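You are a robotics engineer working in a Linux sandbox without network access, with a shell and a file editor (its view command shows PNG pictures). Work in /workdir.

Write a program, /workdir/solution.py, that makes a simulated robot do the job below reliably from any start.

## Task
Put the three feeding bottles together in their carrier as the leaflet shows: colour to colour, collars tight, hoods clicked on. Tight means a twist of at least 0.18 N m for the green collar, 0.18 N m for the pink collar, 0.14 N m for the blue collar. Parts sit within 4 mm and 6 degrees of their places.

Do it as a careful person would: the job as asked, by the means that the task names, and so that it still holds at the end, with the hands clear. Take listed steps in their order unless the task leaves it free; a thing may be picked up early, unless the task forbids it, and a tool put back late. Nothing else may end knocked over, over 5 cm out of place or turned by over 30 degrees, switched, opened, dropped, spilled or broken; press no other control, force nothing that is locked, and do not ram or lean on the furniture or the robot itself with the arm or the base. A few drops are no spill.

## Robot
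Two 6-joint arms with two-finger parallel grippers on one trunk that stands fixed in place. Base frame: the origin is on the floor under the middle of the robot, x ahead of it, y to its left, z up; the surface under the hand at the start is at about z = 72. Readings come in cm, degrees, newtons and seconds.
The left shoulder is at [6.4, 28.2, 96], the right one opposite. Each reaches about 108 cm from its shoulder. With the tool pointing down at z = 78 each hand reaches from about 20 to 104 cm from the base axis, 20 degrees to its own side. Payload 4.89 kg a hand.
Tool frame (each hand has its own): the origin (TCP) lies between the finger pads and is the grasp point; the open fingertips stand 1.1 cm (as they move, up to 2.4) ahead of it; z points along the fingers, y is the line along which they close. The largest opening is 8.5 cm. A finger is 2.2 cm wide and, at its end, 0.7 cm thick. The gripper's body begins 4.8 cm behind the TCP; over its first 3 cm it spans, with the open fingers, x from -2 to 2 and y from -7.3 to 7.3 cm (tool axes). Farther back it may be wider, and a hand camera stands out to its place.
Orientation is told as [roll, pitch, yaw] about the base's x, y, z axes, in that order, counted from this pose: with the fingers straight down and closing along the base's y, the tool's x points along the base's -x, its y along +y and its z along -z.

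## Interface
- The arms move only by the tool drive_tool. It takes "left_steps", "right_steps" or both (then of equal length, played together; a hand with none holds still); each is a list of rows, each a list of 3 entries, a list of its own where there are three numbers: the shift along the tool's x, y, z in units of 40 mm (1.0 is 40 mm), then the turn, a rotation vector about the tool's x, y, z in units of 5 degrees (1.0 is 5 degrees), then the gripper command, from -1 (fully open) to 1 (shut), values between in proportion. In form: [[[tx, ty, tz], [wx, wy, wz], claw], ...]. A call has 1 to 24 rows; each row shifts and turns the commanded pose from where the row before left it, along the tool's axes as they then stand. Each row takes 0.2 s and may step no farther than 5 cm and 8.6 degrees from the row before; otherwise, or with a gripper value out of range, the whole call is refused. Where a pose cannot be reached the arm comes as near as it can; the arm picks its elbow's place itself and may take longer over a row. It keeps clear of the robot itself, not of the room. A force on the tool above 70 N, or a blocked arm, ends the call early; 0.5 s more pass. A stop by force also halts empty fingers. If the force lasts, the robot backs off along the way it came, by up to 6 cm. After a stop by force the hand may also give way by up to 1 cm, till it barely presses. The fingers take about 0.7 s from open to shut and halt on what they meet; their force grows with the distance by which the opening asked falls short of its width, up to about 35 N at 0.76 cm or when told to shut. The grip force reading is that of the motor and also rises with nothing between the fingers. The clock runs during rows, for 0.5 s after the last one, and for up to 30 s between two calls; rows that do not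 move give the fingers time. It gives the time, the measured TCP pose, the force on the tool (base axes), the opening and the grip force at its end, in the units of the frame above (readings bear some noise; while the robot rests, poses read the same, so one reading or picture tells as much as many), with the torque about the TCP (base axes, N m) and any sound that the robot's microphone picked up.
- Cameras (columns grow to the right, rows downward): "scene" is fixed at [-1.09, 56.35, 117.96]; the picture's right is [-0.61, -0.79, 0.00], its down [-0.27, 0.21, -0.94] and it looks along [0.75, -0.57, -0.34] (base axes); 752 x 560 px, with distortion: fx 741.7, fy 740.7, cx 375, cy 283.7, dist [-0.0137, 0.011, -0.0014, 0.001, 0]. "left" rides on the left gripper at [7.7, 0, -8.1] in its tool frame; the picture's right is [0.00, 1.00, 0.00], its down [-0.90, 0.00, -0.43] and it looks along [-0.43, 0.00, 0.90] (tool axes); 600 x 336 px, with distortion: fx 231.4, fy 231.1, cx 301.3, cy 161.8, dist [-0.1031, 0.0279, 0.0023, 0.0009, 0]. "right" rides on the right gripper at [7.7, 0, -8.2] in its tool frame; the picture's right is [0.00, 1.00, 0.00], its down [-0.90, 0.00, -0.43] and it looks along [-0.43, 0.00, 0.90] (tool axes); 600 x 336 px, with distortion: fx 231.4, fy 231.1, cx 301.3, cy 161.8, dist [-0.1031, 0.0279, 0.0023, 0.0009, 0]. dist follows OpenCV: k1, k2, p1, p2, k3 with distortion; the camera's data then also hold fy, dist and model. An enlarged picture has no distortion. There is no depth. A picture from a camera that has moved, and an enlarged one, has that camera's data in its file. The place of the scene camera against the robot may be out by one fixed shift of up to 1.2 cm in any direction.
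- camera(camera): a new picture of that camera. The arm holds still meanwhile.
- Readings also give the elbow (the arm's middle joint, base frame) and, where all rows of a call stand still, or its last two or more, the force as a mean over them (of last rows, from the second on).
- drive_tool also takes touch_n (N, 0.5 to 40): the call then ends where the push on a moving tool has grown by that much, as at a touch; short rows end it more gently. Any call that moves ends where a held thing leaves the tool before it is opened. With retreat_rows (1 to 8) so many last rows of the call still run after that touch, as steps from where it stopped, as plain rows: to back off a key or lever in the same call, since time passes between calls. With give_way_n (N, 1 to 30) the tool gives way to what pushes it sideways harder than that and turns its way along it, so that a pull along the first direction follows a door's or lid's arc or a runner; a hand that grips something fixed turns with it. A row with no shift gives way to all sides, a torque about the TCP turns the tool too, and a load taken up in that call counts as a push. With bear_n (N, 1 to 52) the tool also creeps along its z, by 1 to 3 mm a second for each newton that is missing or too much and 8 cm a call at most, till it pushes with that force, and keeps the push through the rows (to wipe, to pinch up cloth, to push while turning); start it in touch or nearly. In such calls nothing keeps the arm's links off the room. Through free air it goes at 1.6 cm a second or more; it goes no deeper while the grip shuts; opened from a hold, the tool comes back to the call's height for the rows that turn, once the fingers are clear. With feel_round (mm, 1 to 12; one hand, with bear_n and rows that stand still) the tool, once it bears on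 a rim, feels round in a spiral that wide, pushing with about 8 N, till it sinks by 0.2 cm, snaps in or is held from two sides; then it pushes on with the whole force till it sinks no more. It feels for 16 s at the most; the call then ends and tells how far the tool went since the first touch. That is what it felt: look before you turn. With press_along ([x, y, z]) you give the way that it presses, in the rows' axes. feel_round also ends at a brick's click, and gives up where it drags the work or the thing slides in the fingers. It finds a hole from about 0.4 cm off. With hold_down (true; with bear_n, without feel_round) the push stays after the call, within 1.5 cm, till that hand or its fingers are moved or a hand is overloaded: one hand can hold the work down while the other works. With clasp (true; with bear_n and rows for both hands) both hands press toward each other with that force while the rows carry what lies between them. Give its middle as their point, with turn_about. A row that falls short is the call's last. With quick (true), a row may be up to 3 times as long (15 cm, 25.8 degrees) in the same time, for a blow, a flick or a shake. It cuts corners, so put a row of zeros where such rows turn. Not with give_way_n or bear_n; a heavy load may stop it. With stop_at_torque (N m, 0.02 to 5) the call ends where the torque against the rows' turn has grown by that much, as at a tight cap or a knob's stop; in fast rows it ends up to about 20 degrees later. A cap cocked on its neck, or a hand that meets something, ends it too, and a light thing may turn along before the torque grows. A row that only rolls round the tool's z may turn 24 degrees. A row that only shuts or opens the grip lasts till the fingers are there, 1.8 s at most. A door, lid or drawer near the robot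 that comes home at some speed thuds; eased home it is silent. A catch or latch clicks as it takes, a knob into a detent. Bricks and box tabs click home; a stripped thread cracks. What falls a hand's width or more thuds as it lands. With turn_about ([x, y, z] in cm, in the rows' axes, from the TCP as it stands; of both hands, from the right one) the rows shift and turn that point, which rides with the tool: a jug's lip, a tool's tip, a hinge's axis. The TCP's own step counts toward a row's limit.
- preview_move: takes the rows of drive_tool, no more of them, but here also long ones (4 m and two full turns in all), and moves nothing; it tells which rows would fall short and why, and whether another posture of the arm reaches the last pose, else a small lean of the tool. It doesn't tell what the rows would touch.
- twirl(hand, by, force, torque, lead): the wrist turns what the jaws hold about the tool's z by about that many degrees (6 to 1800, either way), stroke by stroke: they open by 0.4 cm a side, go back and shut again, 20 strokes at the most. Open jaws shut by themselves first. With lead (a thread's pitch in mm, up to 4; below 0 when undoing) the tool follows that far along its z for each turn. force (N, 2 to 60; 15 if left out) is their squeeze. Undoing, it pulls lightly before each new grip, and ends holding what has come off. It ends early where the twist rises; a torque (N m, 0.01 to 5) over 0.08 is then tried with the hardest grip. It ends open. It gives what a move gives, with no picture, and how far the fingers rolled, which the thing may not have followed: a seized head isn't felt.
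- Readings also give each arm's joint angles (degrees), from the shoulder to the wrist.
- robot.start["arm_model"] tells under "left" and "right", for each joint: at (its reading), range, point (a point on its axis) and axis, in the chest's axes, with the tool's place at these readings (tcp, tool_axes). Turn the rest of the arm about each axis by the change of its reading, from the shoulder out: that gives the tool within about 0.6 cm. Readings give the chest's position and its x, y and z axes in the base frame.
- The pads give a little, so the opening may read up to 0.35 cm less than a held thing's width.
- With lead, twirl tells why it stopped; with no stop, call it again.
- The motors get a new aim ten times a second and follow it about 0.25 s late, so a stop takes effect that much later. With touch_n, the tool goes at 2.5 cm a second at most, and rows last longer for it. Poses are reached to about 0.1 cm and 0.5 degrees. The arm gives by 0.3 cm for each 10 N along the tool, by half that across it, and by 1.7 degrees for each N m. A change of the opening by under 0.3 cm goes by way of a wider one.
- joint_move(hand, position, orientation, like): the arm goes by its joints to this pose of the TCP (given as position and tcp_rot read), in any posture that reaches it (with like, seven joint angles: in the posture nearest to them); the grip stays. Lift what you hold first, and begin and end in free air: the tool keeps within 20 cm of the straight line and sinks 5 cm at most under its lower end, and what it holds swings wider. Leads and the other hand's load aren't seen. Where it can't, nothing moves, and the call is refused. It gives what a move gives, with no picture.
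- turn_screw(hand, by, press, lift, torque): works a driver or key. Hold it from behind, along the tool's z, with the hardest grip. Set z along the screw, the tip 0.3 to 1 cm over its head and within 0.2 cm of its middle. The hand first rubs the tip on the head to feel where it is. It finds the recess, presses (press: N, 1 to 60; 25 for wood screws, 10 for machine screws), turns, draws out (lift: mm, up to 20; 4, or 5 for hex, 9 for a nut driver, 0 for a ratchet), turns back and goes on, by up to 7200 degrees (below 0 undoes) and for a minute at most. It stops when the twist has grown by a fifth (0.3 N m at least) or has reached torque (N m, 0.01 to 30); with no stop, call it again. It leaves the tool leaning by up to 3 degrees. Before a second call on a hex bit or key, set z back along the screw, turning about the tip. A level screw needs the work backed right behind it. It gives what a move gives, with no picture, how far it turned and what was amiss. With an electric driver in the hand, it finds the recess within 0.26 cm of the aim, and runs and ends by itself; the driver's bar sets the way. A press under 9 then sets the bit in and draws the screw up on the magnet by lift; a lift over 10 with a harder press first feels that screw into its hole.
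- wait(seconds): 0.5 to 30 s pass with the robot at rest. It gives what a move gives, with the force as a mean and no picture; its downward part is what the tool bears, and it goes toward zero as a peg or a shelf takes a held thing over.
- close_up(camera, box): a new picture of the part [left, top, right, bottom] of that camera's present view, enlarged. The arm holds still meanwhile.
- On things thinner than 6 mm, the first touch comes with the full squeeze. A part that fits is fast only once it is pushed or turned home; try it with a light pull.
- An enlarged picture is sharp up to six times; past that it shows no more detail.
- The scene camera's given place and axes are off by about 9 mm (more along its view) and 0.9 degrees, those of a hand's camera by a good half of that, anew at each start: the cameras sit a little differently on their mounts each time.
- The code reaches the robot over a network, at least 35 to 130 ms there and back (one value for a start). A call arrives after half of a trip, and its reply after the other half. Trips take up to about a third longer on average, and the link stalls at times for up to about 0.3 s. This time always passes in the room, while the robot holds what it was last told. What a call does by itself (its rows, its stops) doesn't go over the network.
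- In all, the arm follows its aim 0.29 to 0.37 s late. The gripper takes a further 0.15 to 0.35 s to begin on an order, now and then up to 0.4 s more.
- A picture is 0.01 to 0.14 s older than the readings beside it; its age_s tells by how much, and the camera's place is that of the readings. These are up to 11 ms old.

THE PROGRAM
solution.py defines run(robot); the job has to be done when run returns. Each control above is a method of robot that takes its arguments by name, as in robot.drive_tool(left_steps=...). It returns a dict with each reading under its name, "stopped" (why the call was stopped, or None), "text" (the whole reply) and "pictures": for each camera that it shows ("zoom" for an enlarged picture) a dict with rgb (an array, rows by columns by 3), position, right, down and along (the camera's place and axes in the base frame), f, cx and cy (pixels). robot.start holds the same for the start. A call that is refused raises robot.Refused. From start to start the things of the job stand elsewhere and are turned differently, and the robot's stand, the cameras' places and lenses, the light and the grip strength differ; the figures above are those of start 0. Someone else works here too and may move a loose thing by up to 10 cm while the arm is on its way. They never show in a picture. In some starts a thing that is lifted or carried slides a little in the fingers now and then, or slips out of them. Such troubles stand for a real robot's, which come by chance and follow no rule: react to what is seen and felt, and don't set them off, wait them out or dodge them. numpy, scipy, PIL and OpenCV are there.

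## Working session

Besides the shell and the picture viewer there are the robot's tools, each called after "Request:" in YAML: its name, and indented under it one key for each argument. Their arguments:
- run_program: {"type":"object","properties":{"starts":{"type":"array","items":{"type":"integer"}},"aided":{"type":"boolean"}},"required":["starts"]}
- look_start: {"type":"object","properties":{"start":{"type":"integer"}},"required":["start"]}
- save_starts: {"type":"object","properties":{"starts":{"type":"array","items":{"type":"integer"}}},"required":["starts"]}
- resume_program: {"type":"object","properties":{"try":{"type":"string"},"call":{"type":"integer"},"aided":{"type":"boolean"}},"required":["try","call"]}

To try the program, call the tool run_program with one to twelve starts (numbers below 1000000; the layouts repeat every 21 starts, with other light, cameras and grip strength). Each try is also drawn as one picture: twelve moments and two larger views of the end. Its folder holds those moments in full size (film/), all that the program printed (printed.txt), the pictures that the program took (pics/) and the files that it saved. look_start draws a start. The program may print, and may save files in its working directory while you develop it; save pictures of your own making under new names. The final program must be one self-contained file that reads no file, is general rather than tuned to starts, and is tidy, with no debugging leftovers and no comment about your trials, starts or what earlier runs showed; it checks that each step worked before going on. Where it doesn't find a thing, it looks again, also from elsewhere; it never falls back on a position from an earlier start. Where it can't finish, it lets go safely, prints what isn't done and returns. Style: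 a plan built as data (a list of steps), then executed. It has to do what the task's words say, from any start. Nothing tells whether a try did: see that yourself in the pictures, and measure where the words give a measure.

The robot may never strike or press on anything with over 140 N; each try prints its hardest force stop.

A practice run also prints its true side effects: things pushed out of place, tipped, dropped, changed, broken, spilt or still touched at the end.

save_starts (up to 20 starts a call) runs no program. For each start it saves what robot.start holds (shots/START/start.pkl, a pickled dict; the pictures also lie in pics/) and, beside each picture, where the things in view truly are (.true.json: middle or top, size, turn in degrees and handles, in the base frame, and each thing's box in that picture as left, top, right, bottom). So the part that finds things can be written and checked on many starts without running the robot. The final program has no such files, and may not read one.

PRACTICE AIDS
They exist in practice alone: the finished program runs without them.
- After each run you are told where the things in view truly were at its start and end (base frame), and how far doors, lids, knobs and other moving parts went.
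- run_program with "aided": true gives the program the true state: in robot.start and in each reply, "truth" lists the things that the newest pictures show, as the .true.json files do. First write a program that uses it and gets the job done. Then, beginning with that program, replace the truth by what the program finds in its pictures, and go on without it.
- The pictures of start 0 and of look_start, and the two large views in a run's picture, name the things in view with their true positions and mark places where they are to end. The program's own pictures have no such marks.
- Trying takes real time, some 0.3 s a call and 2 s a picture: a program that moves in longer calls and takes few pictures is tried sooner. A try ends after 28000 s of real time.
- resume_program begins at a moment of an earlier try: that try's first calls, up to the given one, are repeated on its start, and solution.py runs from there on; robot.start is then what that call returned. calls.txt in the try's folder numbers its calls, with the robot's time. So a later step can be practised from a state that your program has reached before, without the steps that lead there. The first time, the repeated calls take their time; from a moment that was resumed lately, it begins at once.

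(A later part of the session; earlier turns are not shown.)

```bash
cd /workdir; cat src/a_head.py src/b*.py src/c*.py
```

```text
"""Puts three feeding bottles together in their carrier: bottles, vent tubes, teats, collars, hoods.

Lengths are in cm, in the robot's base frame. Every part is a solid of revolution; it is found by
fitting its outline to the pictures of the hand cameras, which are first calibrated on the carrier.
"""
from collections import Counter
from copy import copy
from dataclasses import dataclass, field, replace
from functools import cache
from itertools import permutations, product

import cv2
import numpy as np
from scipy import ndimage
from scipy.sparse.csgraph import dijkstra
from scipy.spatial.distance import cdist
from scipy.spatial.transform import Rotation

UP = np.array([0.0, 0.0, 1.0])
HANDS = ("left", "right")
COLOURS = ("green", "pink", "blue")


def unit(v):
    v = np.asarray(v, float)
    return v / np.maximum(np.linalg.norm(v, axis=-1, keepdims=True), 1e-9)


def turn(axis, degrees):
    return Rotation.from_rotvec(unit(axis) * np.radians(degrees)).as_matrix()


def angle_between(a, b):
    return np.degrees(np.arccos(np.clip(unit(a) @ unit(b), -1, 1)))


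def turn_onto(a, b):
    """The shortest turn that takes direction a to direction b."""
    axis = np.cross(a, b)
    return turn(axis if np.linalg.norm(axis) > 1e-9 else across(a)[0], angle_between(a, b))


def across(axis):
    """Two unit vectors square to the axis and to each other."""
    first = unit(np.cross(axis, np.eye(3)[np.argmin(np.abs(axis))]))
    return first, np.cross(axis, first)


def heading(degrees):
    return np.array([np.cos(np.radians(degrees)), np.sin(np.radians(degrees)), 0.0])


def bearing(v):
    return np.degrees(np.arctan2(v[1], v[0]))


def apart(a, b):
    return np.linalg.norm(a - b)


class Trouble(Exception):
    """Something did not go as planned. weight is how many of a step's tries that uses up."""
    weight = 1


class Changed(Trouble):
    """The things are not where they were last seen."""


class Lost(Changed):
    """A part is nowhere to be seen."""
    weight = 4


class Blocked(Trouble):
    """There is no room to work at the point."""

    def __init__(self, message, point):
        super().__init__(message)
        self.point = point


@dataclass(eq=False)
class Pose:
    """A frame: its origin and, as columns, its axes."""
    at: np.ndarray
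    axes: np.ndarray

    def place(self, local):
        return self.at + np.asarray(local) @ self.axes.T

    def local(self, points):
        return (points - self.at) @ self.axes

    def shifted(self, shift):
        return Pose(self.at + shift, self.axes)

    def backed(self, distance):
        return self.shifted(-distance * self.axes[:, 2])

    def turned(self, rotation, about):
        return Pose(about + rotation @ (self.at - about), rotation @ self.axes)

    def carried(self, part):
        """Where a part is that is given in this frame."""
        return part.moved(self.axes, self.at)

    def relative(self, part):
        """The part as given in this frame."""
        return part.moved(self.axes.T, -self.at @ self.axes)


# ---------------------------------------------------------------- shapes

class Solid:
    """A solid of revolution, given by its half section (radius, height), drawn anticlockwise."""
    CELL, MARGIN = 0.025, 1.5

    def __init__(self, section, creases=()):
        self.section = np.array(section, float)
        self.creases = creases
        self.radius, self.height = self.section.max(axis=0)
        self.sides = np.roll(self.section, -1, axis=0) - self.section
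        self.normals = unit(self.sides[:, ::-1] * [1, -1])
        size = np.ceil([(self.height + 2 * self.MARGIN) / self.CELL, (self.radius + self.MARGIN) / self.CELL])
        inside = np.zeros(size.astype(int), np.uint8)
        corners = np.round((self.section + [0, self.MARGIN]) / self.CELL * 16).astype(np.int32)
        cv2.fillPoly(inside, [corners], 1, shift=4)
        self.field = self.CELL * (ndimage.distance_transform_edt(1 - inside) - ndimage.distance_transform_edt(inside))
        self.outlines = {}

    def distance(self, r, z):
        """Signed distance from the surface."""
        rows, columns = self.field.shape
        i, j = (z + self.MARGIN) / self.CELL + 0.5, r / self.CELL + 0.5
        i_in, j_in = np.clip(i, 0, rows - 1), np.minimum(j, columns - 1)
        return self.field[i_in.astype(int), j_in.astype(int)] + self.CELL * np.hypot(i - i_in, j - j_in)

    def outline(self, eye_r, eye_z):
        """The edges seen from (eye_r, 0, eye_z): points, tangents, surface normals, and whether
        each lies against the background."""
        step = 0.01 * np.hypot(eye_r, eye_z)
        key = (round(np.degrees(np.arctan2(eye_r, eye_z))), round(np.log(step) * 30))
        if key not in self.outlines:
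            self.outlines[key] = self._trace(np.array([eye_r, 0.0, eye_z]))
        return self.outlines[key]

    def _trace(self, eye, spacing=0.3):
        def lift(rz, t):
            return np.stack(np.broadcast_arrays(rz[..., 0] * np.cos(t), rz[..., 0] * np.sin(t), rz[..., 1]), -1)

        found = []
        for i, (corner, side, normal) in enumerate(zip(self.section, self.sides, self.normals)):
            before = self.normals[i - 1]
            if corner[0] > 0:
                t = np.linspace(0, 2 * np.pi, int(2 * np.pi * corner[0] / spacing) + 4, endpoint=False)
                points = lift(corner, t)
                faces = [np.sum(lift(n, t) * (eye - points), -1) > 0 for n in (before, normal)]
                convex = before[0] * normal[1] - before[1] * normal[0] > 0
                keep = (faces[0] ^ faces[1]) & convex | faces[0] & faces[1] & (i in self.creases)
                tangents = np.stack([-np.sin(t), np.cos(t), 0 * t], -1)
                found.append((points[keep], tangents[keep], lift(unit(before + normal), t)[keep]))
            if normal[0] > 0.05 and eye[0] > 1e-3:
                count = max(1, round(np.linalg.norm(side) / spacing))
                rz = corner + side * (np.arange(count)[:, None] + 0.5) / count
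                cosine = (rz[:, 0] - normal[1] * (eye[2] - rz[:, 1]) / normal[0]) / eye[0]
                rz, t = rz[np.abs(cosine) < 1], np.arccos(cosine[np.abs(cosine) < 1])
                found += [(lift(rz, s), lift(unit(side), s), lift(normal, s)) for s in (t, -t)]
        points, tangents, normals = (np.concatenate(column) for column in zip(*found))
        rays = unit(eye - points)
        normals = unit(np.cross(rays, tangents) * np.sum(np.cross(rays, tangents) * normals, -1, keepdims=True))
        steps = np.arange(0.15, np.hypot(self.height, 2 * self.radius), 0.1)[:, None, None]

        def meets(path):
            return (self.distance(np.hypot(path[..., 0], path[..., 1]), path[..., 2]) < 0).any(axis=0)

        outside = points + 0.06 * normals
        seen = ~meets(outside + steps * rays)
        free = ~meets(outside - (steps - 0.15) * rays)
        return points[seen], tangents[seen], normals[seen], free[seen]


SOLIDS = {
    "bottle": Solid([(0, 0), (2.4, 0), (2.6, 0.2), (2.6, 8.6), (2.3, 9.2), (1.8, 9.7), (1.82, 11.2), (1.47, 11.2),
                     (1.47, 3.3), (0, 3.3)], creases=(6, 7)),
    "tube": Solid([(0, 0), (0.34, 0), (0.34, 6.8), (1.02, 6.8), (1.3, 7.2), (1.3, 7.5), (1.8, 7.5), (1.8, 7.8),
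                   (0.85, 7.8), (0.85, 8.55), (0.7, 8.7), (0, 8.7)], creases=(6, 7, 8, 10)),
    "teat": Solid([(0, 1.2), (0.85, 1.2), (0.85, 0), (1.8, 0), (1.8, 0.3), (1.26, 0.3), (1.26, 1.27), (1.08, 1.92),
                   (0.66, 2.35), (0.5, 2.9), (0.58, 3.5), (0.45, 4.0), (0, 4.0)], creases=(2, 4)),
    "collar": Solid([(1.95, 0), (2.52, 0), (2.52, 1.2), (2.2, 1.2), (2.2, 1.85), (2.08, 2.0), (1.35, 2.0), (1.35, 1.6),
                     (1.9, 1.6)], creases=(0, 6)),
    "hood": Solid([(2.28, 0), (2.54, 0), (2.52, 1.0), (2.3, 3.7), (1.85, 4.75), (1.5, 5.0), (0, 5.0), (0, 4.7),
                   (1.7, 4.6), (2.1, 3.6)]),
    "cup": Solid([(0, 0), (3.13, 0), (3.13, 3.2), (2.88, 3.2), (2.68, 3.0), (2.68, 0.05), (0, 0.05)], creases=(2, 4)),
    "peg": Solid([(0, 0), (1.7, 0), (1.7, 0.4), (1.1, 0.4), (1.1, 4.5), (0.42, 4.5), (0.42, 0.1), (0, 0.1)], creases=(4, 5)),
}

# Weights on log red, green and blue that make a thing of each colour stand out from its surroundings.
TINTS = {"green": (-0.8, 1.3, -0.5), "pink": (0.7, -1.4, 0.7), "blue": (-0.9, 0.0, 0.9), "amber": (0.8, 0.0, -0.8),
         "slate": (-0.9, 0.0, 0.8), "paper": (-0.7, 0.0, 1.0)}


@dataclass(eq=False)
class Part:
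    """A solid with the middle of its foot at foot and its axis pointing from foot to head. The fingers
    may press it narrower along pinch, by the square of that vector's length."""
    kind: str
    colour: str
    foot: np.ndarray
    axis: np.ndarray = field(default_factory=UP.copy)
    score: float = 0.0
    pinch: np.ndarray = field(default_factory=lambda: np.zeros(3))

    @property
    def solid(self):
        return SOLIDS[self.kind]

    @property
    def middle(self):
        return self.at(self.solid.height / 2)

    @property
    def size(self):
        return np.hypot(self.solid.radius, self.solid.height / 2)

    @property
    def tilt(self):
        return angle_between(self.axis, UP)

    @property
    def name(self):
        return f"{self.colour} {self.kind}"

    def at(self, height):
        return self.foot + height * self.axis

    def moved(self, rotation=np.eye(3), shift=0.0):
        return replace(self, foot=rotation @ self.foot + shift, axis=rotation @ self.axis)

    def distance(self, points):
        offset = points - self.foot
        z = offset @ self.axis
        return self.solid.distance(np.sqrt(np.maximum(np.einsum("...i,...i", offset, offset) - z * z, 0)), z)

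    def outline(self, eye):
        """Edge points seen from eye, their outward normals, and whether each lies against the background."""
        z = (eye - self.foot) @ self.axis
        side = eye - self.at(z)
        r = np.linalg.norm(side)
        towards = side / r if r > 1e-6 else across(self.axis)[0]
        frame = np.array([towards, np.cross(self.axis, towards), self.axis])
        points, _, normals, free = self.solid.outline(r, z)
        return self.foot + points @ frame @ (np.eye(3) - np.outer(self.pinch, self.pinch)), normals @ frame, free

    def hides(self, points, eye):
        """Which of the points this part hides from eye."""
        rays = unit(eye - points)
        along = np.sum((self.middle - points) * rays, -1)
        size = self.size
        near = (np.linalg.norm(points + along[:, None] * rays - self.middle, axis=-1) < size) & (along > -size)
        hidden = np.zeros(len(points), bool)
        if near.any():
            steps = np.maximum(along[near] + np.arange(-size, size, 0.2)[:, None], 0.3)
            hidden[near] = (self.distance(points[near] + steps[..., None] * rays[near]) < 0.05).any(axis=0)
        return hidden

    def surface(self, spacing=0.6):
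        """Points spread over the outside."""
        first, second = across(self.axis)
        rings = []
        for corner, side in zip(self.solid.section, self.solid.sides):
            for r, z in corner + side * np.arange(0, 1, spacing / np.linalg.norm(side))[:, None]:
                t = np.linspace(0, 2 * np.pi, int(2 * np.pi * r / spacing) + 1, endpoint=False)[:, None]
                rings.append(self.at(z) + r * (np.cos(t) * first + np.sin(t) * second))
        return np.concatenate(rings)


@dataclass
class Dot:
    """One of the oval colour marks on the carrier."""
    colour: str
    foot: np.ndarray
    frame: np.ndarray
    kind = "dot"
    HALF_AXES = np.array([0.93, 1.5, 0.0])

    def outline(self, eye):
        circle = np.array([heading(degrees) for degrees in range(0, 360, 8)])
        points = self.foot + circle * self.HALF_AXES @ self.frame.T
        outward = circle * self.HALF_AXES[[1, 0, 2]] @ self.frame.T
        normals = np.cross(np.cross(UP, outward), eye - points)
        return points, unit(normals), np.ones(len(points), bool)


@dataclass(eq=False)
class Slab:
    """A box that lies below its face; the face's middle and normal are the origin and z of pose."""
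    kind: str
    colour: str
    pose: Pose
    extent: np.ndarray

    @property
    def middle(self):
        return self.pose.place([0, 0, -self.extent[2] / 2])

    @property
    def size(self):
        return np.linalg.norm(self.extent) / 2

    def distance(self, points):
        excess = np.abs((points - self.middle) @ self.pose.axes) - self.extent / 2
        return np.linalg.norm(np.maximum(excess, 0), axis=-1) + np.minimum(excess.max(axis=-1), 0)

    def surface(self):
        """Points spread over the face and the back."""
        shares = np.linspace(-0.5, 0.5, 25)
        return self.pose.place(np.array(list(product(shares, shares, (0, -1)))) * self.extent)

    def outline(self, eye, spacing=1.0):
        points, tangents = [], []
        for out, sign in product((0, 1), (1, -1)):
            outward, along = sign * np.eye(3)[out], np.eye(3)[1 - out]
            flank_seen = self.pose.local(eye) @ outward > self.extent[out] / 2
            for t in np.arange(2 - self.extent[1 - out] / 2, self.extent[1 - out] / 2 - 2, spacing):
                points.append((outward / 2 - UP * flank_seen) * self.extent + t * along)
                tangents.append(np.cross(UP, outward))
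        points = self.pose.place(points)
        normals = np.cross(np.array(tangents) @ self.pose.axes.T, eye - points)
        return points, unit(normals), np.ones(len(points), bool)


def block(kind, low, high):
    """A box along the base's axes."""
    low, high = np.array(low, float), np.array(high, float)
    return Slab(kind, "grey", Pose(np.r_[(low + high)[:2] / 2, high[2]], np.eye(3)), high - low)


@dataclass(eq=False)
class Carrier:
    """The origin of pose is on the floor of the middle cup and its x points away from the colour marks.
    colours run against its y."""
    pose: Pose
    colours: tuple
    PITCH, MARKS, RISE = 8.2, 4.5, 1.6

    def __post_init__(self):
        places = {colour: self.PITCH * (1 - i) for i, colour in enumerate(self.colours)}
        self.cups = {colour: Part("cup", "grey", self.pose.place([0, y, 0])) for colour, y in places.items()}
        self.dots = [Dot(colour, self.pose.place([-self.MARKS, y, 0.04]), self.pose.axes) for colour, y in places.items()]
        self.plate = Slab("plate", "white", Pose(self.pose.place([-0.6, 0, 0]), self.pose.axes), np.array([10.3, 27, 0.6]))

    def things(self):
        return [self.plate, *self.cups.values()]


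# ---------------------------------------------------------------- pictures

SPOKES = unit([spoke for spoke in product((-1, 0, 1), repeat=3) if any(spoke)])


class Mount:
    """How a hand camera really sits, against its nominal place (a shift and a turn in its own axes),
    and the log colour in which it shows the grey board."""

    def __init__(self):
        self.shift, self.turn, self.grey = np.zeros(3), np.zeros(3), np.zeros(3)


class View:
    """A hand camera's picture, taken with the tool at that pose. pieces are the sets of balls, such as
    the fingers, that are in its way."""

    def __init__(self, picture, mount, tool, pieces=()):
        self.rgb, self.mount, self.tool, self.pieces = picture["rgb"], mount, tool, pieces
        self.f = np.array([picture["f"], picture.get("fy", picture["f"])], float)
        self.centre = np.array([picture["cx"], picture["cy"]], float) - 0.5
        self.dist = np.array(picture.get("dist", np.zeros(5)), float)
        self.size = np.array(self.rgb.shape[1::-1])
        self.levels, self.masks = [np.log(self.rgb.astype(np.float32) + 12)], {}
        self.update()

    def update(self):
        """Takes up the mount's present calibration."""
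        self.eye = self.tool.place(CAMERA.at + CAMERA.axes @ self.mount.shift)
        self.axes = self.tool.axes @ CAMERA.axes @ Rotation.from_rotvec(self.mount.turn).as_matrix()
        self.cover = None

    def past(self, pieces):
        """The view with these pieces in its way as well."""
        view = copy(self)
        view.pieces, view.cover = [*self.pieces, *pieces], None
        return view

    def project(self, points):
        local = (points - self.eye) @ self.axes
        x, y = np.clip(np.moveaxis(local[..., :2] / np.maximum(local[..., 2:], 0.5), -1, 0), -4, 4)
        k1, k2, p1, p2, k3 = self.dist
        r2 = x * x + y * y
        gain = 1 + r2 * (k1 + r2 * (k2 + r2 * k3))
        bent = np.stack([x * gain + 2 * p1 * x * y + p2 * (r2 + 2 * x * x),
                         y * gain + p1 * (r2 + 2 * y * y) + 2 * p2 * x * y], -1)
        return np.where(((local[..., 2] > 0.5) & (r2 < 4))[..., None], bent * self.f + self.centre, -1e3)

    def pixel_size(self, point):
        return max((point - self.eye) @ self.axes[:, 2], 1.0) / self.f[0]

    def locate(self, points):
        """The rows and columns of the points, and which of them are in the picture and not behind the gripper."""
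        if self.cover is None:
            self.cover = np.full(self.rgb.shape[:2], np.inf, np.float32)
            for piece in self.pieces:
                rim = (piece[:, None, :3] + (piece[:, None, 3:] + 0.05) * SPOKES).reshape(-1, 3)
                np.minimum(self.cover, ((rim - self.eye) @ self.axes[:, 2]).min(), out=self.cover, where=self.area(rim))
        pixels = self.project(points)
        inside = np.all((pixels > 2) & (pixels < self.size - 3), axis=-1)
        u, v = np.moveaxis(np.where(inside[..., None], pixels + 0.5, 0).astype(int), -1, 0)
        return v, u, inside & ((points - self.eye) @ self.axes[:, 2] < self.cover[v, u])

    def area(self, points):
        """The pixels within the outline of the points."""
        pixels, mask = self.project(points), np.zeros(self.rgb.shape[:2], np.uint8)
        pixels = pixels[pixels[:, 0] != -1e3]
        if len(pixels) > 2:
            cv2.fillConvexPoly(mask, cv2.convexHull(pixels.astype(np.int32)), 1)
        return mask > 0

    def shows(self, points):
        return self.locate(points)[2]

    def coloured(self, colour):
        """How much each pixel looks like that colour, from 0 to 1, and where that tells anything:
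        wide white areas, such as the floor, do not."""
        if colour not in self.masks:
            red, green, blue = np.moveaxis(cv2.GaussianBlur(self.levels[0], None, 0.6) - self.mount.grey, -1, 0)
            warm, greenish, light = red - blue, green - (red + blue) / 2, (red + green + blue) / 3
            ramps = {"green": [(greenish, 0.12, 0.22)], "pink": [(greenish, -0.1, -0.2)], "blue": [(warm, -0.14, -0.28)],
                     "amber": [(warm, 0.54, 0.68), (greenish, -0.05, 0.02)],
                     "white": [(warm, -0.02, 0.03), (warm, 0.28, 0.18), (np.abs(greenish), 0.08, 0.04), (light, -0.45, 0.1)]}
            mask = np.prod([np.clip((x - none) / (full - none), 0, 1) for x, none, full in ramps[colour]], axis=0)
            telling = np.ones(mask.shape, bool)
            if colour == "white":
                width = int(5 * self.f[0] / max(self.eye[2] - 78, 10))
                wide = cv2.morphologyEx(np.uint8((mask > 0.15) & (warm > 0.03)), cv2.MORPH_CLOSE, np.ones((3, 3)))
                wide = cv2.morphologyEx(wide, cv2.MORPH_OPEN, np.ones((width, width)))
                telling = cv2.dilate(wide, np.ones((width // 4 + 1,) * 2)) == 0
            self.masks[colour] = mask, telling
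        return self.masks[colour]

    def slim(self):
        """How much each pixel looks like a part of something thin and light, from 0 to 1. A patch of sun does not."""
        blue, width = cv2.GaussianBlur(self.levels[0][..., 2], None, 0.6), int(4 * self.f[0] / max(self.eye[2] - 78, 10))
        return np.clip(cv2.morphologyEx(blue, cv2.MORPH_TOPHAT, np.ones((width, width))) / 0.15 - 1, 0, 1)

    def sample(self, points, grain=0.0):
        """Log colours where the points (rows, columns, 3) fall, smoothed to about grain pixels."""
        level = int(np.clip(np.log2(max(grain, 1)), 0, 4))
        while len(self.levels) <= level:
            self.levels.append(cv2.pyrDown(self.levels[-1]))
        pixels = (self.project(points) / 2 ** level).astype(np.float32)
        return cv2.remap(self.levels[level], pixels, None, cv2.INTER_LINEAR, borderMode=cv2.BORDER_REPLICATE)


class Edges:
    """A part's predicted edges in one picture, with how much the picture looks like that edge at
    each offset along their normals."""
    STEPS = 24

    def __init__(self, part, view, reach, others=()):
        points, normals, free = part.outline(view.eye)
        seen = view.shows(points) & view.shows(points + 0.15 * normals)
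        self.share = seen.mean() if len(seen) else 0.0
        for other in others:
            if seen.any():
                seen[seen] = ~other.hides(points[seen], view.eye)
        self.points, self.normals, self.free, self.view = points[seen], normals[seen], free[seen], view
        self.count = int(seen.sum())
        if not self.count:
            return
        pixel = view.pixel_size(self.points.mean(axis=0))
        self.step = max(reach / self.STEPS, pixel / 2)
        self.blur = max(2 * self.step, pixel, 0.025)
        offsets = self.step * np.arange(-self.STEPS, self.STEPS + 1)
        colours = view.sample(self.points[:, None] + offsets[:, None] * self.normals[:, None], self.blur / pixel)
        sigma = self.blur / self.step
        fall = -ndimage.gaussian_filter1d(colours, sigma, axis=1, order=1, mode="nearest") * sigma * 3.0
        plain = np.hypot(0.7 * fall.mean(-1), 1.5 * fall.std(-1))
        signed = fall @ np.array(TINTS.get(part.colour, (0, 0, 0)), np.float32)
        weight = np.where(self.free, 0.15, 1.0)[:, None] if part.kind != "dot" else 0.0
        self.strength = weight * plain + (1 - weight) * signed if part.colour in TINTS else plain
        self.likeness = np.tanh(self.strength / 0.2) * np.where(self.free, 1.0, 0.5)[:, None]

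    def nearest(self, expected, spread):
        """The offset of the likeliest edge about each expected offset, and its weight."""
        s = self.strength
        index = np.arange(1, s.shape[1] - 1)
        peak = (s[:, 1:-1] >= s[:, :-2]) & (s[:, 1:-1] > s[:, 2:])
        miss = ((index - self.STEPS) * self.step - expected[:, None]) / max(spread, 1.5 * self.step)
        merit = np.where(peak, np.maximum(self.likeness[:, 1:-1], 0), 0) * np.exp(-0.5 * miss ** 2)
        best, rows = merit.argmax(axis=1) + 1, np.arange(len(s))
        a, b, c = s[rows, best - 1], s[rows, best], s[rows, best + 1]
        vertex = np.clip(0.5 * (a - c) / np.minimum(a - 2 * b + c, -1e-9), -0.5, 0.5)
        return (best + vertex - self.STEPS) * self.step, merit.max(axis=1)


def best_change(edges, slopes, spread, stiffness, pull=0.0, search=True, widths=(2.0, 1.5, 1.0, 1.0)):
    """The change of the unknowns that lays the edges on the pictures. slopes tells how each edge
    point's offset depends on them; spread is how far each may be off; stiffness and pull state a
    quadratic prior. Returns the change and the mean likeness reached."""
    slope = np.concatenate(slopes)
    step = np.concatenate([np.full(e.count, e.step) for e in edges])
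    likeness = np.concatenate([e.likeness for e in edges])
    rows = np.arange(len(slope))

    def merit(changes, use=rows):
        index = np.rint(changes @ slope[use].T / step[use]).astype(int) + Edges.STEPS
        return likeness[use, np.clip(index, 0, 2 * Edges.STEPS)].mean(axis=-1)

    change = np.zeros(slope.shape[1])
    if search:
        random, use = np.random.default_rng(0), rows[::1 + len(rows) // 500]
        shape = np.linalg.cholesky(np.linalg.inv(np.diag(1 / np.square(spread)) + stiffness))
        change = shape @ shape.T @ (pull + change)
        for scale in (1.0, 0.6, 0.35, 0.2):
            trials = change + scale * np.r_[np.zeros((1, len(change))), random.normal(size=(300, len(change)))] @ shape.T
            cost = 0.5 * np.sum(trials @ stiffness * trials, axis=1) - trials @ (pull + 0 * change)
            change = trials[np.argmax(merit(trials, use) - 0.003 * cost)]
    for width in widths:
        found = [e.nearest(s @ change, width * e.blur) for e, s in zip(edges, slopes)]
        offset, weight = (np.concatenate(column) for column in zip(*found))
        weight = weight / np.concatenate([np.full(e.count, 2 * e.blur) for e in edges]) ** 2
        normal = slope.T @ (weight[:, None] * slope) + stiffness + np.diag(0.1 / np.square(spread))
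        change = np.linalg.solve(normal, slope.T @ (weight * offset) + pull)
    return change, float(merit(change))


def neighbours(part, things):
    """The things that may hide some of the part."""
    return [thing for thing in things
            if isinstance(thing, Part) and thing is not part and apart(thing.middle, part.middle) < 20]


def fit(part, views, reaches, things=(), lean=10.0, prior=None):
    """The part moved so that its edges lie on those in the views, searching as far as each of the
    reaches in turn. lean is how many degrees its axis may be off (with 0 it is kept); prior(part)
    gives further (direction, point, distance, tolerance) conditions on where points of it lie."""
    others = neighbours(part, things)
    for stage, reach in enumerate(reaches):
        edges = [e for e in (Edges(part, view, reach, others) for view in views) if e.count > 8]
        if not edges:
            return replace(part, score=0.0)
        middle, turns = part.middle, np.array(across(part.axis)).T

        def slope(points, normals):
            return np.c_[normals, np.cross(points - middle, normals) @ turns]

        stiffness, pull = np.diag([0, 0, 0, 1e10, 1e10]) * (lean == 0), np.zeros(5)
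        for direction, point, distance, tolerance in prior(part) if prior else ():
            row = slope(point[None], direction[None])[0]
            stiffness += np.outer(row, row) / tolerance ** 2
            pull += row * (distance - point @ direction) / tolerance ** 2
        spread = np.array([0.4 * reach] * 3 + [np.radians(lean + 0.1) * reach / reaches[0]] * 2)
        change, score = best_change(edges, [slope(e.points, e.normals) for e in edges], spread, stiffness, pull,
                                    search=stage == 0 or reach > 0.3)
        axis = Rotation.from_rotvec(turns @ change[3:]).apply(part.axis)
        part = replace(part, foot=middle + change[:3] - axis * part.solid.height / 2, axis=axis, score=score)
    return part
```

```bash
cd /workdir; cat src/d*.py src/e*.py
```

```text
# ---------------------------------------------------------------- the robot's body

OPEN = 8.5
SIDE = {"left": 1, "right": -1}
CAMERA = Pose(np.array([7.69, 0.0, -8.12]), turn([0, 1, 0], -25.5) @ turn(UP, 90))


def fingertip(gap):
    """How far the fingertips stand ahead of the TCP."""
    return np.sqrt(5.715 ** 2 - (3.73 - (OPEN - gap) / 2) ** 2) - 3.23


def balls(corner, edges, radius, spacing):
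    """Balls (x, y, z, radius) that fill the box spanned by the edges from the corner."""
    points = np.array([corner], float)
    for edge in np.array(edges, float):
        shares = np.linspace(0, 1, int(np.ceil(np.linalg.norm(edge) / spacing)) + 1)
        points = (points[:, None] + shares[:, None] * edge).reshape(-1, 3)
    return np.c_[points, np.full(len(points), radius)]


@cache
def gripper(gap):
    """The gripper's pieces in the tool frame, each as balls. The first four are the fingers, the last
    four the pieces behind the camera."""
    half, tip = gap / 2, fingertip(gap)
    joint, elbow = np.array([0, half + 0.8, tip - 4.3]), np.array([0, half + 2.6, tip - 5.0])
    knuckle = np.array([0, *(np.interp(gap, [1.2, 5.2, 8.5], path) for path in ([5.8, 6.2, 6.6], [-6.6, -7.7, -8.7]))])
    root, motor = np.array([0, 1.3, -7.7]), np.array([0, 3.1, -8.4])

    def link(a, b, width):
        return balls(a - [width, 0, 0], [b - a, (2 * width, 0, 0)], 0.65, 0.9)

    finger = [balls((-0.85, half + 0.36, tip - 0.3), [(1.7, 0, 0), (0, 0, -3.2)], 0.36, 0.6),
              balls((-0.7, half + 0.9, tip - 1.05), [(1.4, 0, 0), (0, 0, -2.7)], 0.5, 0.7),
              link(joint, root, 1.3), link(joint, elbow, 0.8), link(elbow, knuckle, 0.8), link(knuckle, motor, 0.8)]
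    return [piece * [1, side, 1, 1] for piece in finger for side in (1, -1)] + [
        balls((-1.0, -1.8, -5.7), [(2.0, 0, 0), (0, 3.6, 0)], 0.95, 1.0),
        balls((0, -2.4, -8.0), [(0, 4.8, 0)], 2.1, 1.6),
        balls((-4.5, -0.6, -9.1), [(0, 1.2, 0), (0, 0, -2.2)], 1.0, 1.2),
        balls((7.4, -1.5, -9.0), [(1.7, 0, 0), (0, 3.0, 0), (0, 0, -1.7)], 1.0, 1.7),
        balls((3.8, 0, -12.0), [(3.2, 0, 1.4)], 1.6, 1.6),
        balls((0, 0, -12.2), [(0, 0, -12.0)], 4.2, 3.0)]


@dataclass
class Posture:
    """How an arm stands at a tool pose. spare is how many degrees are left until a joint is at its end or
    the arm meets itself; lower and upper are the arm below and above the elbow, as balls."""
    roll: float
    spare: float
    lower: np.ndarray
    upper: np.ndarray


def arm_plane(hand, at, pointing):
    """The shoulder, the wrist, the normal of the arm's plane, and the axis of the second wrist joint."""
    shoulder, wrist = np.array([6.0, 42.0 * SIDE[hand], 96.0]), at - 24.2 * pointing
    out = np.hypot(*(wrist - shoulder)[:2])
    normal = heading(bearing(wrist - shoulder) + SIDE[hand] * np.degrees(np.arcsin(13.4 / max(out, 13.4))) + 90)
    return shoulder, wrist, normal, unit(np.cross(pointing, normal))


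def posture(hand, pose):
    shoulder, wrist, normal, axis = arm_plane(hand, pose.at, pose.axes[:, 2])
    forward, bend = np.cross(normal, UP), wrist - 10.0 * axis
    out, rise = (bend - shoulder) @ forward, (bend - shoulder)[2]
    cosine = (out ** 2 + rise ** 2 - 42.5 ** 2 - 39.2 ** 2) / (2 * 42.5 * 39.2)
    fold = np.arccos(np.clip(cosine, -1, 1))
    lift = np.arctan2(out, rise) - np.arctan2(39.2 * np.sin(fold), 42.5 + 39.2 * np.cos(fold))
    pitch = np.degrees(lift + fold + np.arctan2(axis[2], axis @ forward))
    roll = np.degrees(np.arctan2(axis @ pose.axes[:, 1], -axis @ pose.axes[:, 0]))
    swing = angle_between(pose.axes[:, 2], SIDE[hand] * normal)
    spare = min(175 - abs(roll), np.degrees(fold) - 15, 158 - np.degrees(fold), 273 - pitch, 388 - pitch - np.degrees(fold),
                pitch + 66, 95 + np.degrees(lift), swing - 35, 170 - swing, np.hypot(*(wrist - shoulder)[:2]) - 18)
    elbow = shoulder + 42.5 * (np.sin(lift) * forward + np.cos(lift) * UP)
    offset = SIDE[hand] * 13.4 * normal
    lower = [balls(wrist + 2 * axis, [-14.5 * axis], 4.8, 3.7), balls(bend, [offset], 4.8, 3.7),
             balls(bend + offset, [elbow - bend - offset], 7.5, 6.0)]
    upper = [balls(shoulder - offset, [elbow - shoulder], 6.5, 6.0),
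             *(balls(joint, [-1.5 * offset], 6.5, 6.0) for joint in (shoulder, elbow))]
    return Posture(roll, spare, np.concatenate(lower), np.concatenate(upper))


def glide(hand, start, goal, step=4.5, degrees=7.5, via=()):
    """Poses from just after start up to goal, in straight lines by way of the points via, within the wrist's roll."""
    rolls, corners = [posture(hand, pose).roll for pose in (start, goal)], np.array([start.at, *via, goal.at])
    marks = np.r_[0, np.cumsum(np.linalg.norm(np.diff(corners, axis=0), axis=1) + 1e-6)]
    count = int(np.ceil(marks[-1] / step))
    while True:
        poses = [start]
        for share in np.arange(1, count + 1) / count:
            at = np.array([np.interp(share * marks[-1], marks, column) for column in corners.T])
            pointing = unit(start.axes[:, 2] + share * (goal.axes[:, 2] - start.axes[:, 2]))
            x = turn(pointing, rolls[0] + share * (rolls[1] - rolls[0])) @ -arm_plane(hand, at, pointing)[3]
            poses.append(Pose(at, np.array([x, np.cross(pointing, x), pointing]).T))
        turns = Rotation.from_matrix([a.axes.T @ b.axes for a, b in zip(poses, poses[1:])]).magnitude()
        if np.degrees(turns.max()) <= degrees or count > 200:
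            return poses[1:]
        count = int(np.ceil(count * np.degrees(turns.max()) / degrees))


def skin(load):
    """What the fingers hold, as a list of no or one piece."""
    return [np.pad(load.surface(1.0), ((0, 0), (0, 1)))] if load else []


def placed(pose, spheres):
    return np.c_[pose.place(spheres[:, :3]), spheres[:, 3]]


def hull(hand, pose, gap, load=None):
    """The gripper, the arm up to the elbow and what the fingers hold, as balls in the base frame."""
    return np.r_[placed(pose, np.concatenate(gripper(round(gap, 1)) + skin(load))), posture(hand, pose).lower]


def body(hand, pose, gap, load=None):
    """The hull with the upper arm."""
    return np.r_[hull(hand, pose, gap, load), posture(hand, pose).upper]


def distance_between(first, second):
    """The least distance between two sets of balls."""
    return (cdist(first[:, :3], second[:, :3]) - first[:, 3:] - second[:, 3]).min()


def camera_pose(eye, target, yaw):
    """The tool pose whose camera looks from eye at target, with the fingers on the side of the heading yaw."""
    along = unit(target - eye)
    right = unit(heading(yaw + 90) - along * (heading(yaw + 90) @ along))
    axes = np.array([right, np.cross(along, right), along]).T @ CAMERA.axes.T
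    return Pose(eye - axes @ CAMERA.at, axes)


# ---------------------------------------------------------------- moving

TOOL_DOWN = np.diag([-1.0, 1.0, -1.0])
PARKED = {hand: Pose(np.array([42.0, 55.0 * SIDE[hand], 106.0]), TOOL_DOWN) for hand in HANDS}
ROOMY, LOW, SLOPE = 2.5, 2.0, 1.5
GROUND = ("table", "board")


class World:
    """What is known of the things on the table."""

    def __init__(self):
        self.table = 72.0
        self.carrier = self.board = None
        self.fixed, self.loose, self.mounted, self.ruled_out = [], [], {}, []

    def things(self):
        always = [block("trunk", (-23, -25, 0), (13, 25, 115)), block("table", (0, -120, 60), (150, 120, self.table))]
        carrier = self.carrier.things() if self.carrier else []
        return [*always, *self.fixed, *carrier, *self.loose, *self.mounted.values()]

    def stack(self, colour):
        """The cup of that colour and what is in it."""
        return [self.carrier.cups[colour]] + [part for (_, place), part in self.mounted.items() if place == colour]

    def distances(self, spheres):
        """The distance of the spheres from each thing that is near them."""
        points, radii, things = spheres[:, :3], spheres[:, 3], self.things()
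        near = cdist([thing.middle for thing in things], points) - radii < [[thing.size + ROOMY] for thing in things]
        return {thing: (thing.distance(points[close]) - radii[close]).min()
                for thing, close in zip(things, near) if close.any()}

    def room(self, spheres):
        return min(ROOMY + 0.5, *self.distances(spheres).values())

    def ground(self, points):
        """The height of the board or the table under the points."""
        over = np.all(np.abs(self.board.pose.local(points)[..., :2]) < self.board.extent[:2] / 2, axis=-1)
        return np.where(over, self.board.pose.at[2], self.table)

    def lowest(self, part):
        """The point of the part that is nearest to the ground under it."""
        points = part.surface(0.4)
        return points[np.argmin(points[:, 2] - self.ground(points))]

    def rise(self, part):
        """How high the part is over the ground."""
        point = self.lowest(part)
        return point[2] - self.ground(point)

    def perched(self, part):
        """Whether the part is on something other than the table and the board."""
        return self.rise(part) > 0.35

    def loose_top(self):
        """The height under which a loose thing may stand anywhere."""
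        return max([part.surface()[:, 2].max() for part in self.loose], default=self.table)

    def relief(self):
        """A function that tells how far balls have to rise to keep LOW away from all that is on the table."""
        low, high = np.array([0, -100]), np.array([150, 100])

        def cells(points):
            return tuple(np.rint(np.clip(points[:, :2], low, high - 1) - low).astype(int).T)

        heights = self.ground(level_grid(low, high, 0.0, 1))
        points = np.concatenate([thing.surface() for thing in self.things() if thing.kind not in (*GROUND, "trunk")])
        np.maximum.at(heights, cells(points), points[:, 2])
        widened = np.array([cv2.dilate(heights, cv2.getStructuringElement(cv2.MORPH_ELLIPSE, (2 * reach + 1,) * 2))
                            for reach in range(12)])
        return lambda spheres: np.max(widened[np.ceil(spheres[:, 3] + LOW).astype(int), *cells(spheres)]
                                      + LOW + spheres[:, 3] - spheres[:, 2])

    def hazard(self, points):
        """How bad a fall from the points would be: worse from higher up, by the table's edge and by the carrier."""
        back = points[:, 0] - self.board.middle[0] + 7
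        beside = self.carrier.plate.distance(points * [1, 1, 0] + self.carrier.pose.at * UP)
        place = 1 + (back / np.where(back > 0, 12, 4)) ** 2 + np.maximum(3 - beside / 2, 0)
        return place * np.maximum(points[:, 2] - self.table, 1)


class Arm:
    """One arm: its readings, the pose and opening last asked of it, and what it holds (in the tool frame)."""

    def __init__(self, name, start):
        self.name, self.mount, self.lens, self.load = name, Mount(), start["pictures"][name], None
        self.read(start)
        self.aim, self.asked, self.grip, self.way_out = self.pose, OPEN, None, 0.0

    def read(self, reply):
        turned = Rotation.from_euler("xyz", reply[f"{self.name}_tcp_rot"], degrees=True).as_matrix()
        self.pose = Pose(np.array(reply[f"{self.name}_position"], float), turned @ TOOL_DOWN)
        self.gap, self.moment = reply[f"{self.name}_finger_gap"], np.array(reply[f"{self.name}_moment"])

    def holds(self):
        """Whether something keeps the fingers from the opening asked."""
        return self.gap > self.asked + 0.17

    def hull(self, pose):
        return hull(self.name, pose, max(self.gap, self.asked), self.load)

    def body(self):
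        return body(self.name, self.pose, max(self.gap, self.asked), self.load)


class Rig:
    """The robot's arms and cameras."""

    def __init__(self, robot, world):
        self.robot, self.world = robot, world
        self.arms = [Arm(hand, robot.start) for hand in HANDS]
        self.heard = ""

    def other(self, arm):
        return self.arms[1 - self.arms.index(arm)]

    def drive(self, arm, aims, preview=False, **options):
        """Plays the aims, one to a row; each is a pose or an opening. Tells whether the move was stopped."""
        for first in range(0, len(aims), 24):
            rows = []
            for aim in aims[first:first + 24]:
                pose, arm.asked = (aim, arm.asked) if isinstance(aim, Pose) else (arm.aim, float(np.clip(aim, 0, OPEN)))
                twist = Rotation.from_matrix(arm.aim.axes.T @ pose.axes).as_rotvec(degrees=True)
                rows.append([(arm.aim.local(pose.at) / 4).tolist(), (twist / 5).round(9).tolist(), 1 - 2 * arm.asked / OPEN])
                arm.aim = pose
            steps = {f"{arm.name}_steps": rows}
            if preview and "fall short" in self.robot.preview_move(**steps)["text"]:
                raise Trouble(f"the {arm.name} hand's way is out of reach")
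            reply = self.robot.drive_tool(**steps, **options)
            self.heard += " ".join(line for line in reply["text"].splitlines() if line.startswith("heard"))
            for each in self.arms:
                each.read(reply)
            if reply["stopped"]:
                arm.aim = arm.pose
            for each in self.arms:
                if each.load and not each.holds():
                    name, each.load, each.way_out = each.load.name, None, max(each.way_out, 1.0)
                    raise Changed(f"the {name} has left the fingers")
            if reply["stopped"]:
                return True
        return False

    def feel_in(self, arm, force):
        """Presses the load down, feeling round for the way in."""
        self.drive(arm, [arm.aim] * 3, bear_n=force, feel_round=3, press_along=(-UP @ arm.aim.axes).tolist())
        arm.aim = arm.pose

    def shift(self, arm, goal, step=2.0, rest=1, **options):
        """Goes straight to the goal and rests there for some rows. Tells whether the move was stopped."""
        return self.drive(arm, glide(arm.name, arm.aim, goal, step) + [goal] * rest, **options)

    def settle(self, arm, goal, tolerance=0.06):
        """Takes out what is left between the tool, which is in free air, and the goal."""
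        for _ in range(3):
            if apart(arm.pose.at, goal.at) < tolerance and np.abs(arm.pose.axes - goal.axes).max() < tolerance / 6:
                return
            arm.aim = arm.pose
            if self.shift(arm, goal):
                raise Trouble(f"the {arm.name} hand was stopped")

    def room(self, arm, poses):
        """The least distance of the arm, at these poses, from the things and from the other arm."""
        if min(posture(arm.name, pose).spare for pose in poses) < 0:
            return -np.inf
        hulls, other = [arm.hull(pose) for pose in poses], self.other(arm).body()
        return min(self.world.room(np.concatenate(hulls)), *(distance_between(each, other) for each in hulls))

    def route(self, arm, goal):
        """The lowest free way to the goal (up, across and down), or None."""
        ends = (arm.aim, goal)
        wanted = [min(self.room(arm, [end]) - 0.3, ROOMY - 1) for end in ends]
        floor = self.world.loose_top() + 1 if apart(goal.at[:2], arm.aim.at[:2]) > 5 else self.world.table
        ways = []
        for height in np.arange(min(end.at[2] for end in ends), 122, 3.0):
            above = [end.shifted(UP * max(height - end.at[2], 0)) for end in ends]
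            legs = [glide(arm.name, a, b) for a, b in zip((ends[0], *above), (*above, goal))]
            crossing = above[:1] + legs[1]
            lowest = min((spheres[:, 2] - spheres[:, 3]).min() for spheres in map(arm.hull, crossing))
            rooms = np.array([self.room(arm, poses) for poses in (legs[0], crossing, legs[2])])
            path = [pose for leg, rise in zip(legs, (above[0].at[2] - ends[0].at[2], 1, above[1].at[2] - goal.at[2]))
                    if rise > 0 for pose in leg + leg[-1:]]
            if lowest >= floor and np.all(rooms >= [wanted[0], ROOMY, wanted[1]]):
                return path
            if rooms.min() >= max(min(0.2, *wanted), -1.0):
                ways.append((rooms.min() + rooms[1] + min(lowest - floor, 0) / 4, path))
        return max(ways, key=lambda way: way[0], default=(0, None))[1]

    def low_route(self, arm, goal):
        """The way to the goal on which a load that slips would come to the least harm, or None. It keeps just
        over the table, goes round the things or over them, and climbs late."""
        world, start, relief = self.world, arm.aim, self.world.relief()
        level, held, load = Pose(np.r_[goal.at[:2], start.at[2]], goal.axes), arm.hull(start), start.carried(arm.load)

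        def rises(places, hulls):
            """How far to raise the hulls, from the start to the goal, for a way that is free and not too steep."""
            needed = np.array([relief(spheres) for spheres in hulls])
            needed[[0, -1]] = np.maximum(needed[[0, -1]], [0, goal.at[2] - start.at[2]])
            return (needed - SLOPE * cdist(places, places)).max(axis=1)

        corners = np.array([start.at, goal.at, world.board.pose.place([-12, 0, 0])])
        grid = level_grid(corners.min(axis=0) - 9, corners.max(axis=0) + 9, start.at[2], 2)
        shifts = np.r_[[start.at], grid.reshape(-1, 3), [level.at]] - start.at
        raised = shifts + rises(shifts, (held + [*shift, 0] for shift in shifts))[:, None] * UP
        hazards, steps = world.hazard(raised + [*load.middle[:2], world.lowest(load)[2]]), cdist(shifts, shifts) + 0.01
        onward = dijkstra(steps * (steps < 5) * (hazards + hazards[:, None]), indices=-1, return_predecessors=True)[1]
        via = [0]
        while onward[via[-1]] >= 0:
            via.append(onward[via[-1]])
        poses = [start, *glide(arm.name, start, level, 2.5, via=start.at + shifts[via])]
        heights = rises([pose.at for pose in poses], map(arm.hull, poses))
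        poses = [start, *(pose.shifted(rise * UP) for pose, rise in zip(poses, heights)), goal]
        path = [pose for a, b in zip(poses, poses[1:]) for pose in glide(arm.name, a, b, 4.7, 8)]
        return path if self.room(arm, path) > max(min(self.room(arm, [start, goal]), LOW) - 0.7, 0) else None

    def travel(self, arm, goal, gap=None, alone=True, low=False):
        """Goes to the goal through free air, if need be by way of its parking place. If alone, the other
        arm is parked first."""
        if alone:
            self.park(self.other(arm))
        if gap is not None:
            arm.asked = gap
        route = low and self.low_route(arm, goal) or self.route(arm, goal)
        if route is None and goal is not PARKED[arm.name]:
            self.travel(arm, PARKED[arm.name], alone=False)
            route = self.route(arm, goal)
        if route is None:
            raise Trouble(f"the {arm.name} hand has no free way")
        if self.drive(arm, route + [goal], preview=True):
            raise Changed(f"the {arm.name} hand was stopped on its way")
        self.settle(arm, goal, 0.5)
        if apart(arm.pose.at, goal.at) > 1:
            raise Trouble(f"the {arm.name} hand fell short")

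    def park(self, arm):
        """Takes the arm out of the way; the other one goes first if it hems this one in."""
        if apart(arm.aim.at, PARKED[arm.name].at) > 1:
            for each in [arm] if self.route(arm, PARKED[arm.name]) else [self.other(arm), arm]:
                self.travel(each, PARKED[each.name], alone=False)

    def view_from(self, arm, eye, target, yaw):
        """Takes the camera to eye or, failing that, to the nearest free place toward the robot or higher up."""
        for back, rise in sorted(product(range(0, 25, 4), range(0, 17, 4)), key=sum):
            goal = camera_pose(eye + [-back, 0, rise], target, yaw)
            if self.world.room(arm.hull(goal)) >= ROOMY and posture(arm.name, goal).spare > 10:
                return self.travel(arm, goal, None if arm.load else OPEN)
        raise Trouble(f"the {arm.name} camera has no place to look from")

    def look(self, arm, target=None, radius=None, at_load=False):
        """A picture from the arm's camera; with a target, enlarged to show that radius about it."""
        if target is None:
            picture = self.robot.camera(camera=arm.name)["pictures"][arm.name]
        else:
            whole = View(arm.lens, arm.mount, arm.pose)
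            half = whole.size / 2 * np.clip(2 * radius / whole.pixel_size(target) / whole.size[1], 1 / 6, 1)
            middle = np.clip(whole.project(target), half, whole.size - half)
            box = np.r_[middle - half, middle + half].astype(int).tolist()
            picture = self.robot.close_up(camera=arm.name, box=box)["pictures"]["zoom"]
        pieces = [placed(each.pose, piece) for each in self.arms if apart(each.pose.at, arm.pose.at) < 45
                  for piece in gripper(round(each.gap, 1))[:-4 if each is arm else None]
                  + skin(None if at_load else each.load)]
        return View(picture, arm.mount, arm.pose, pieces)
```

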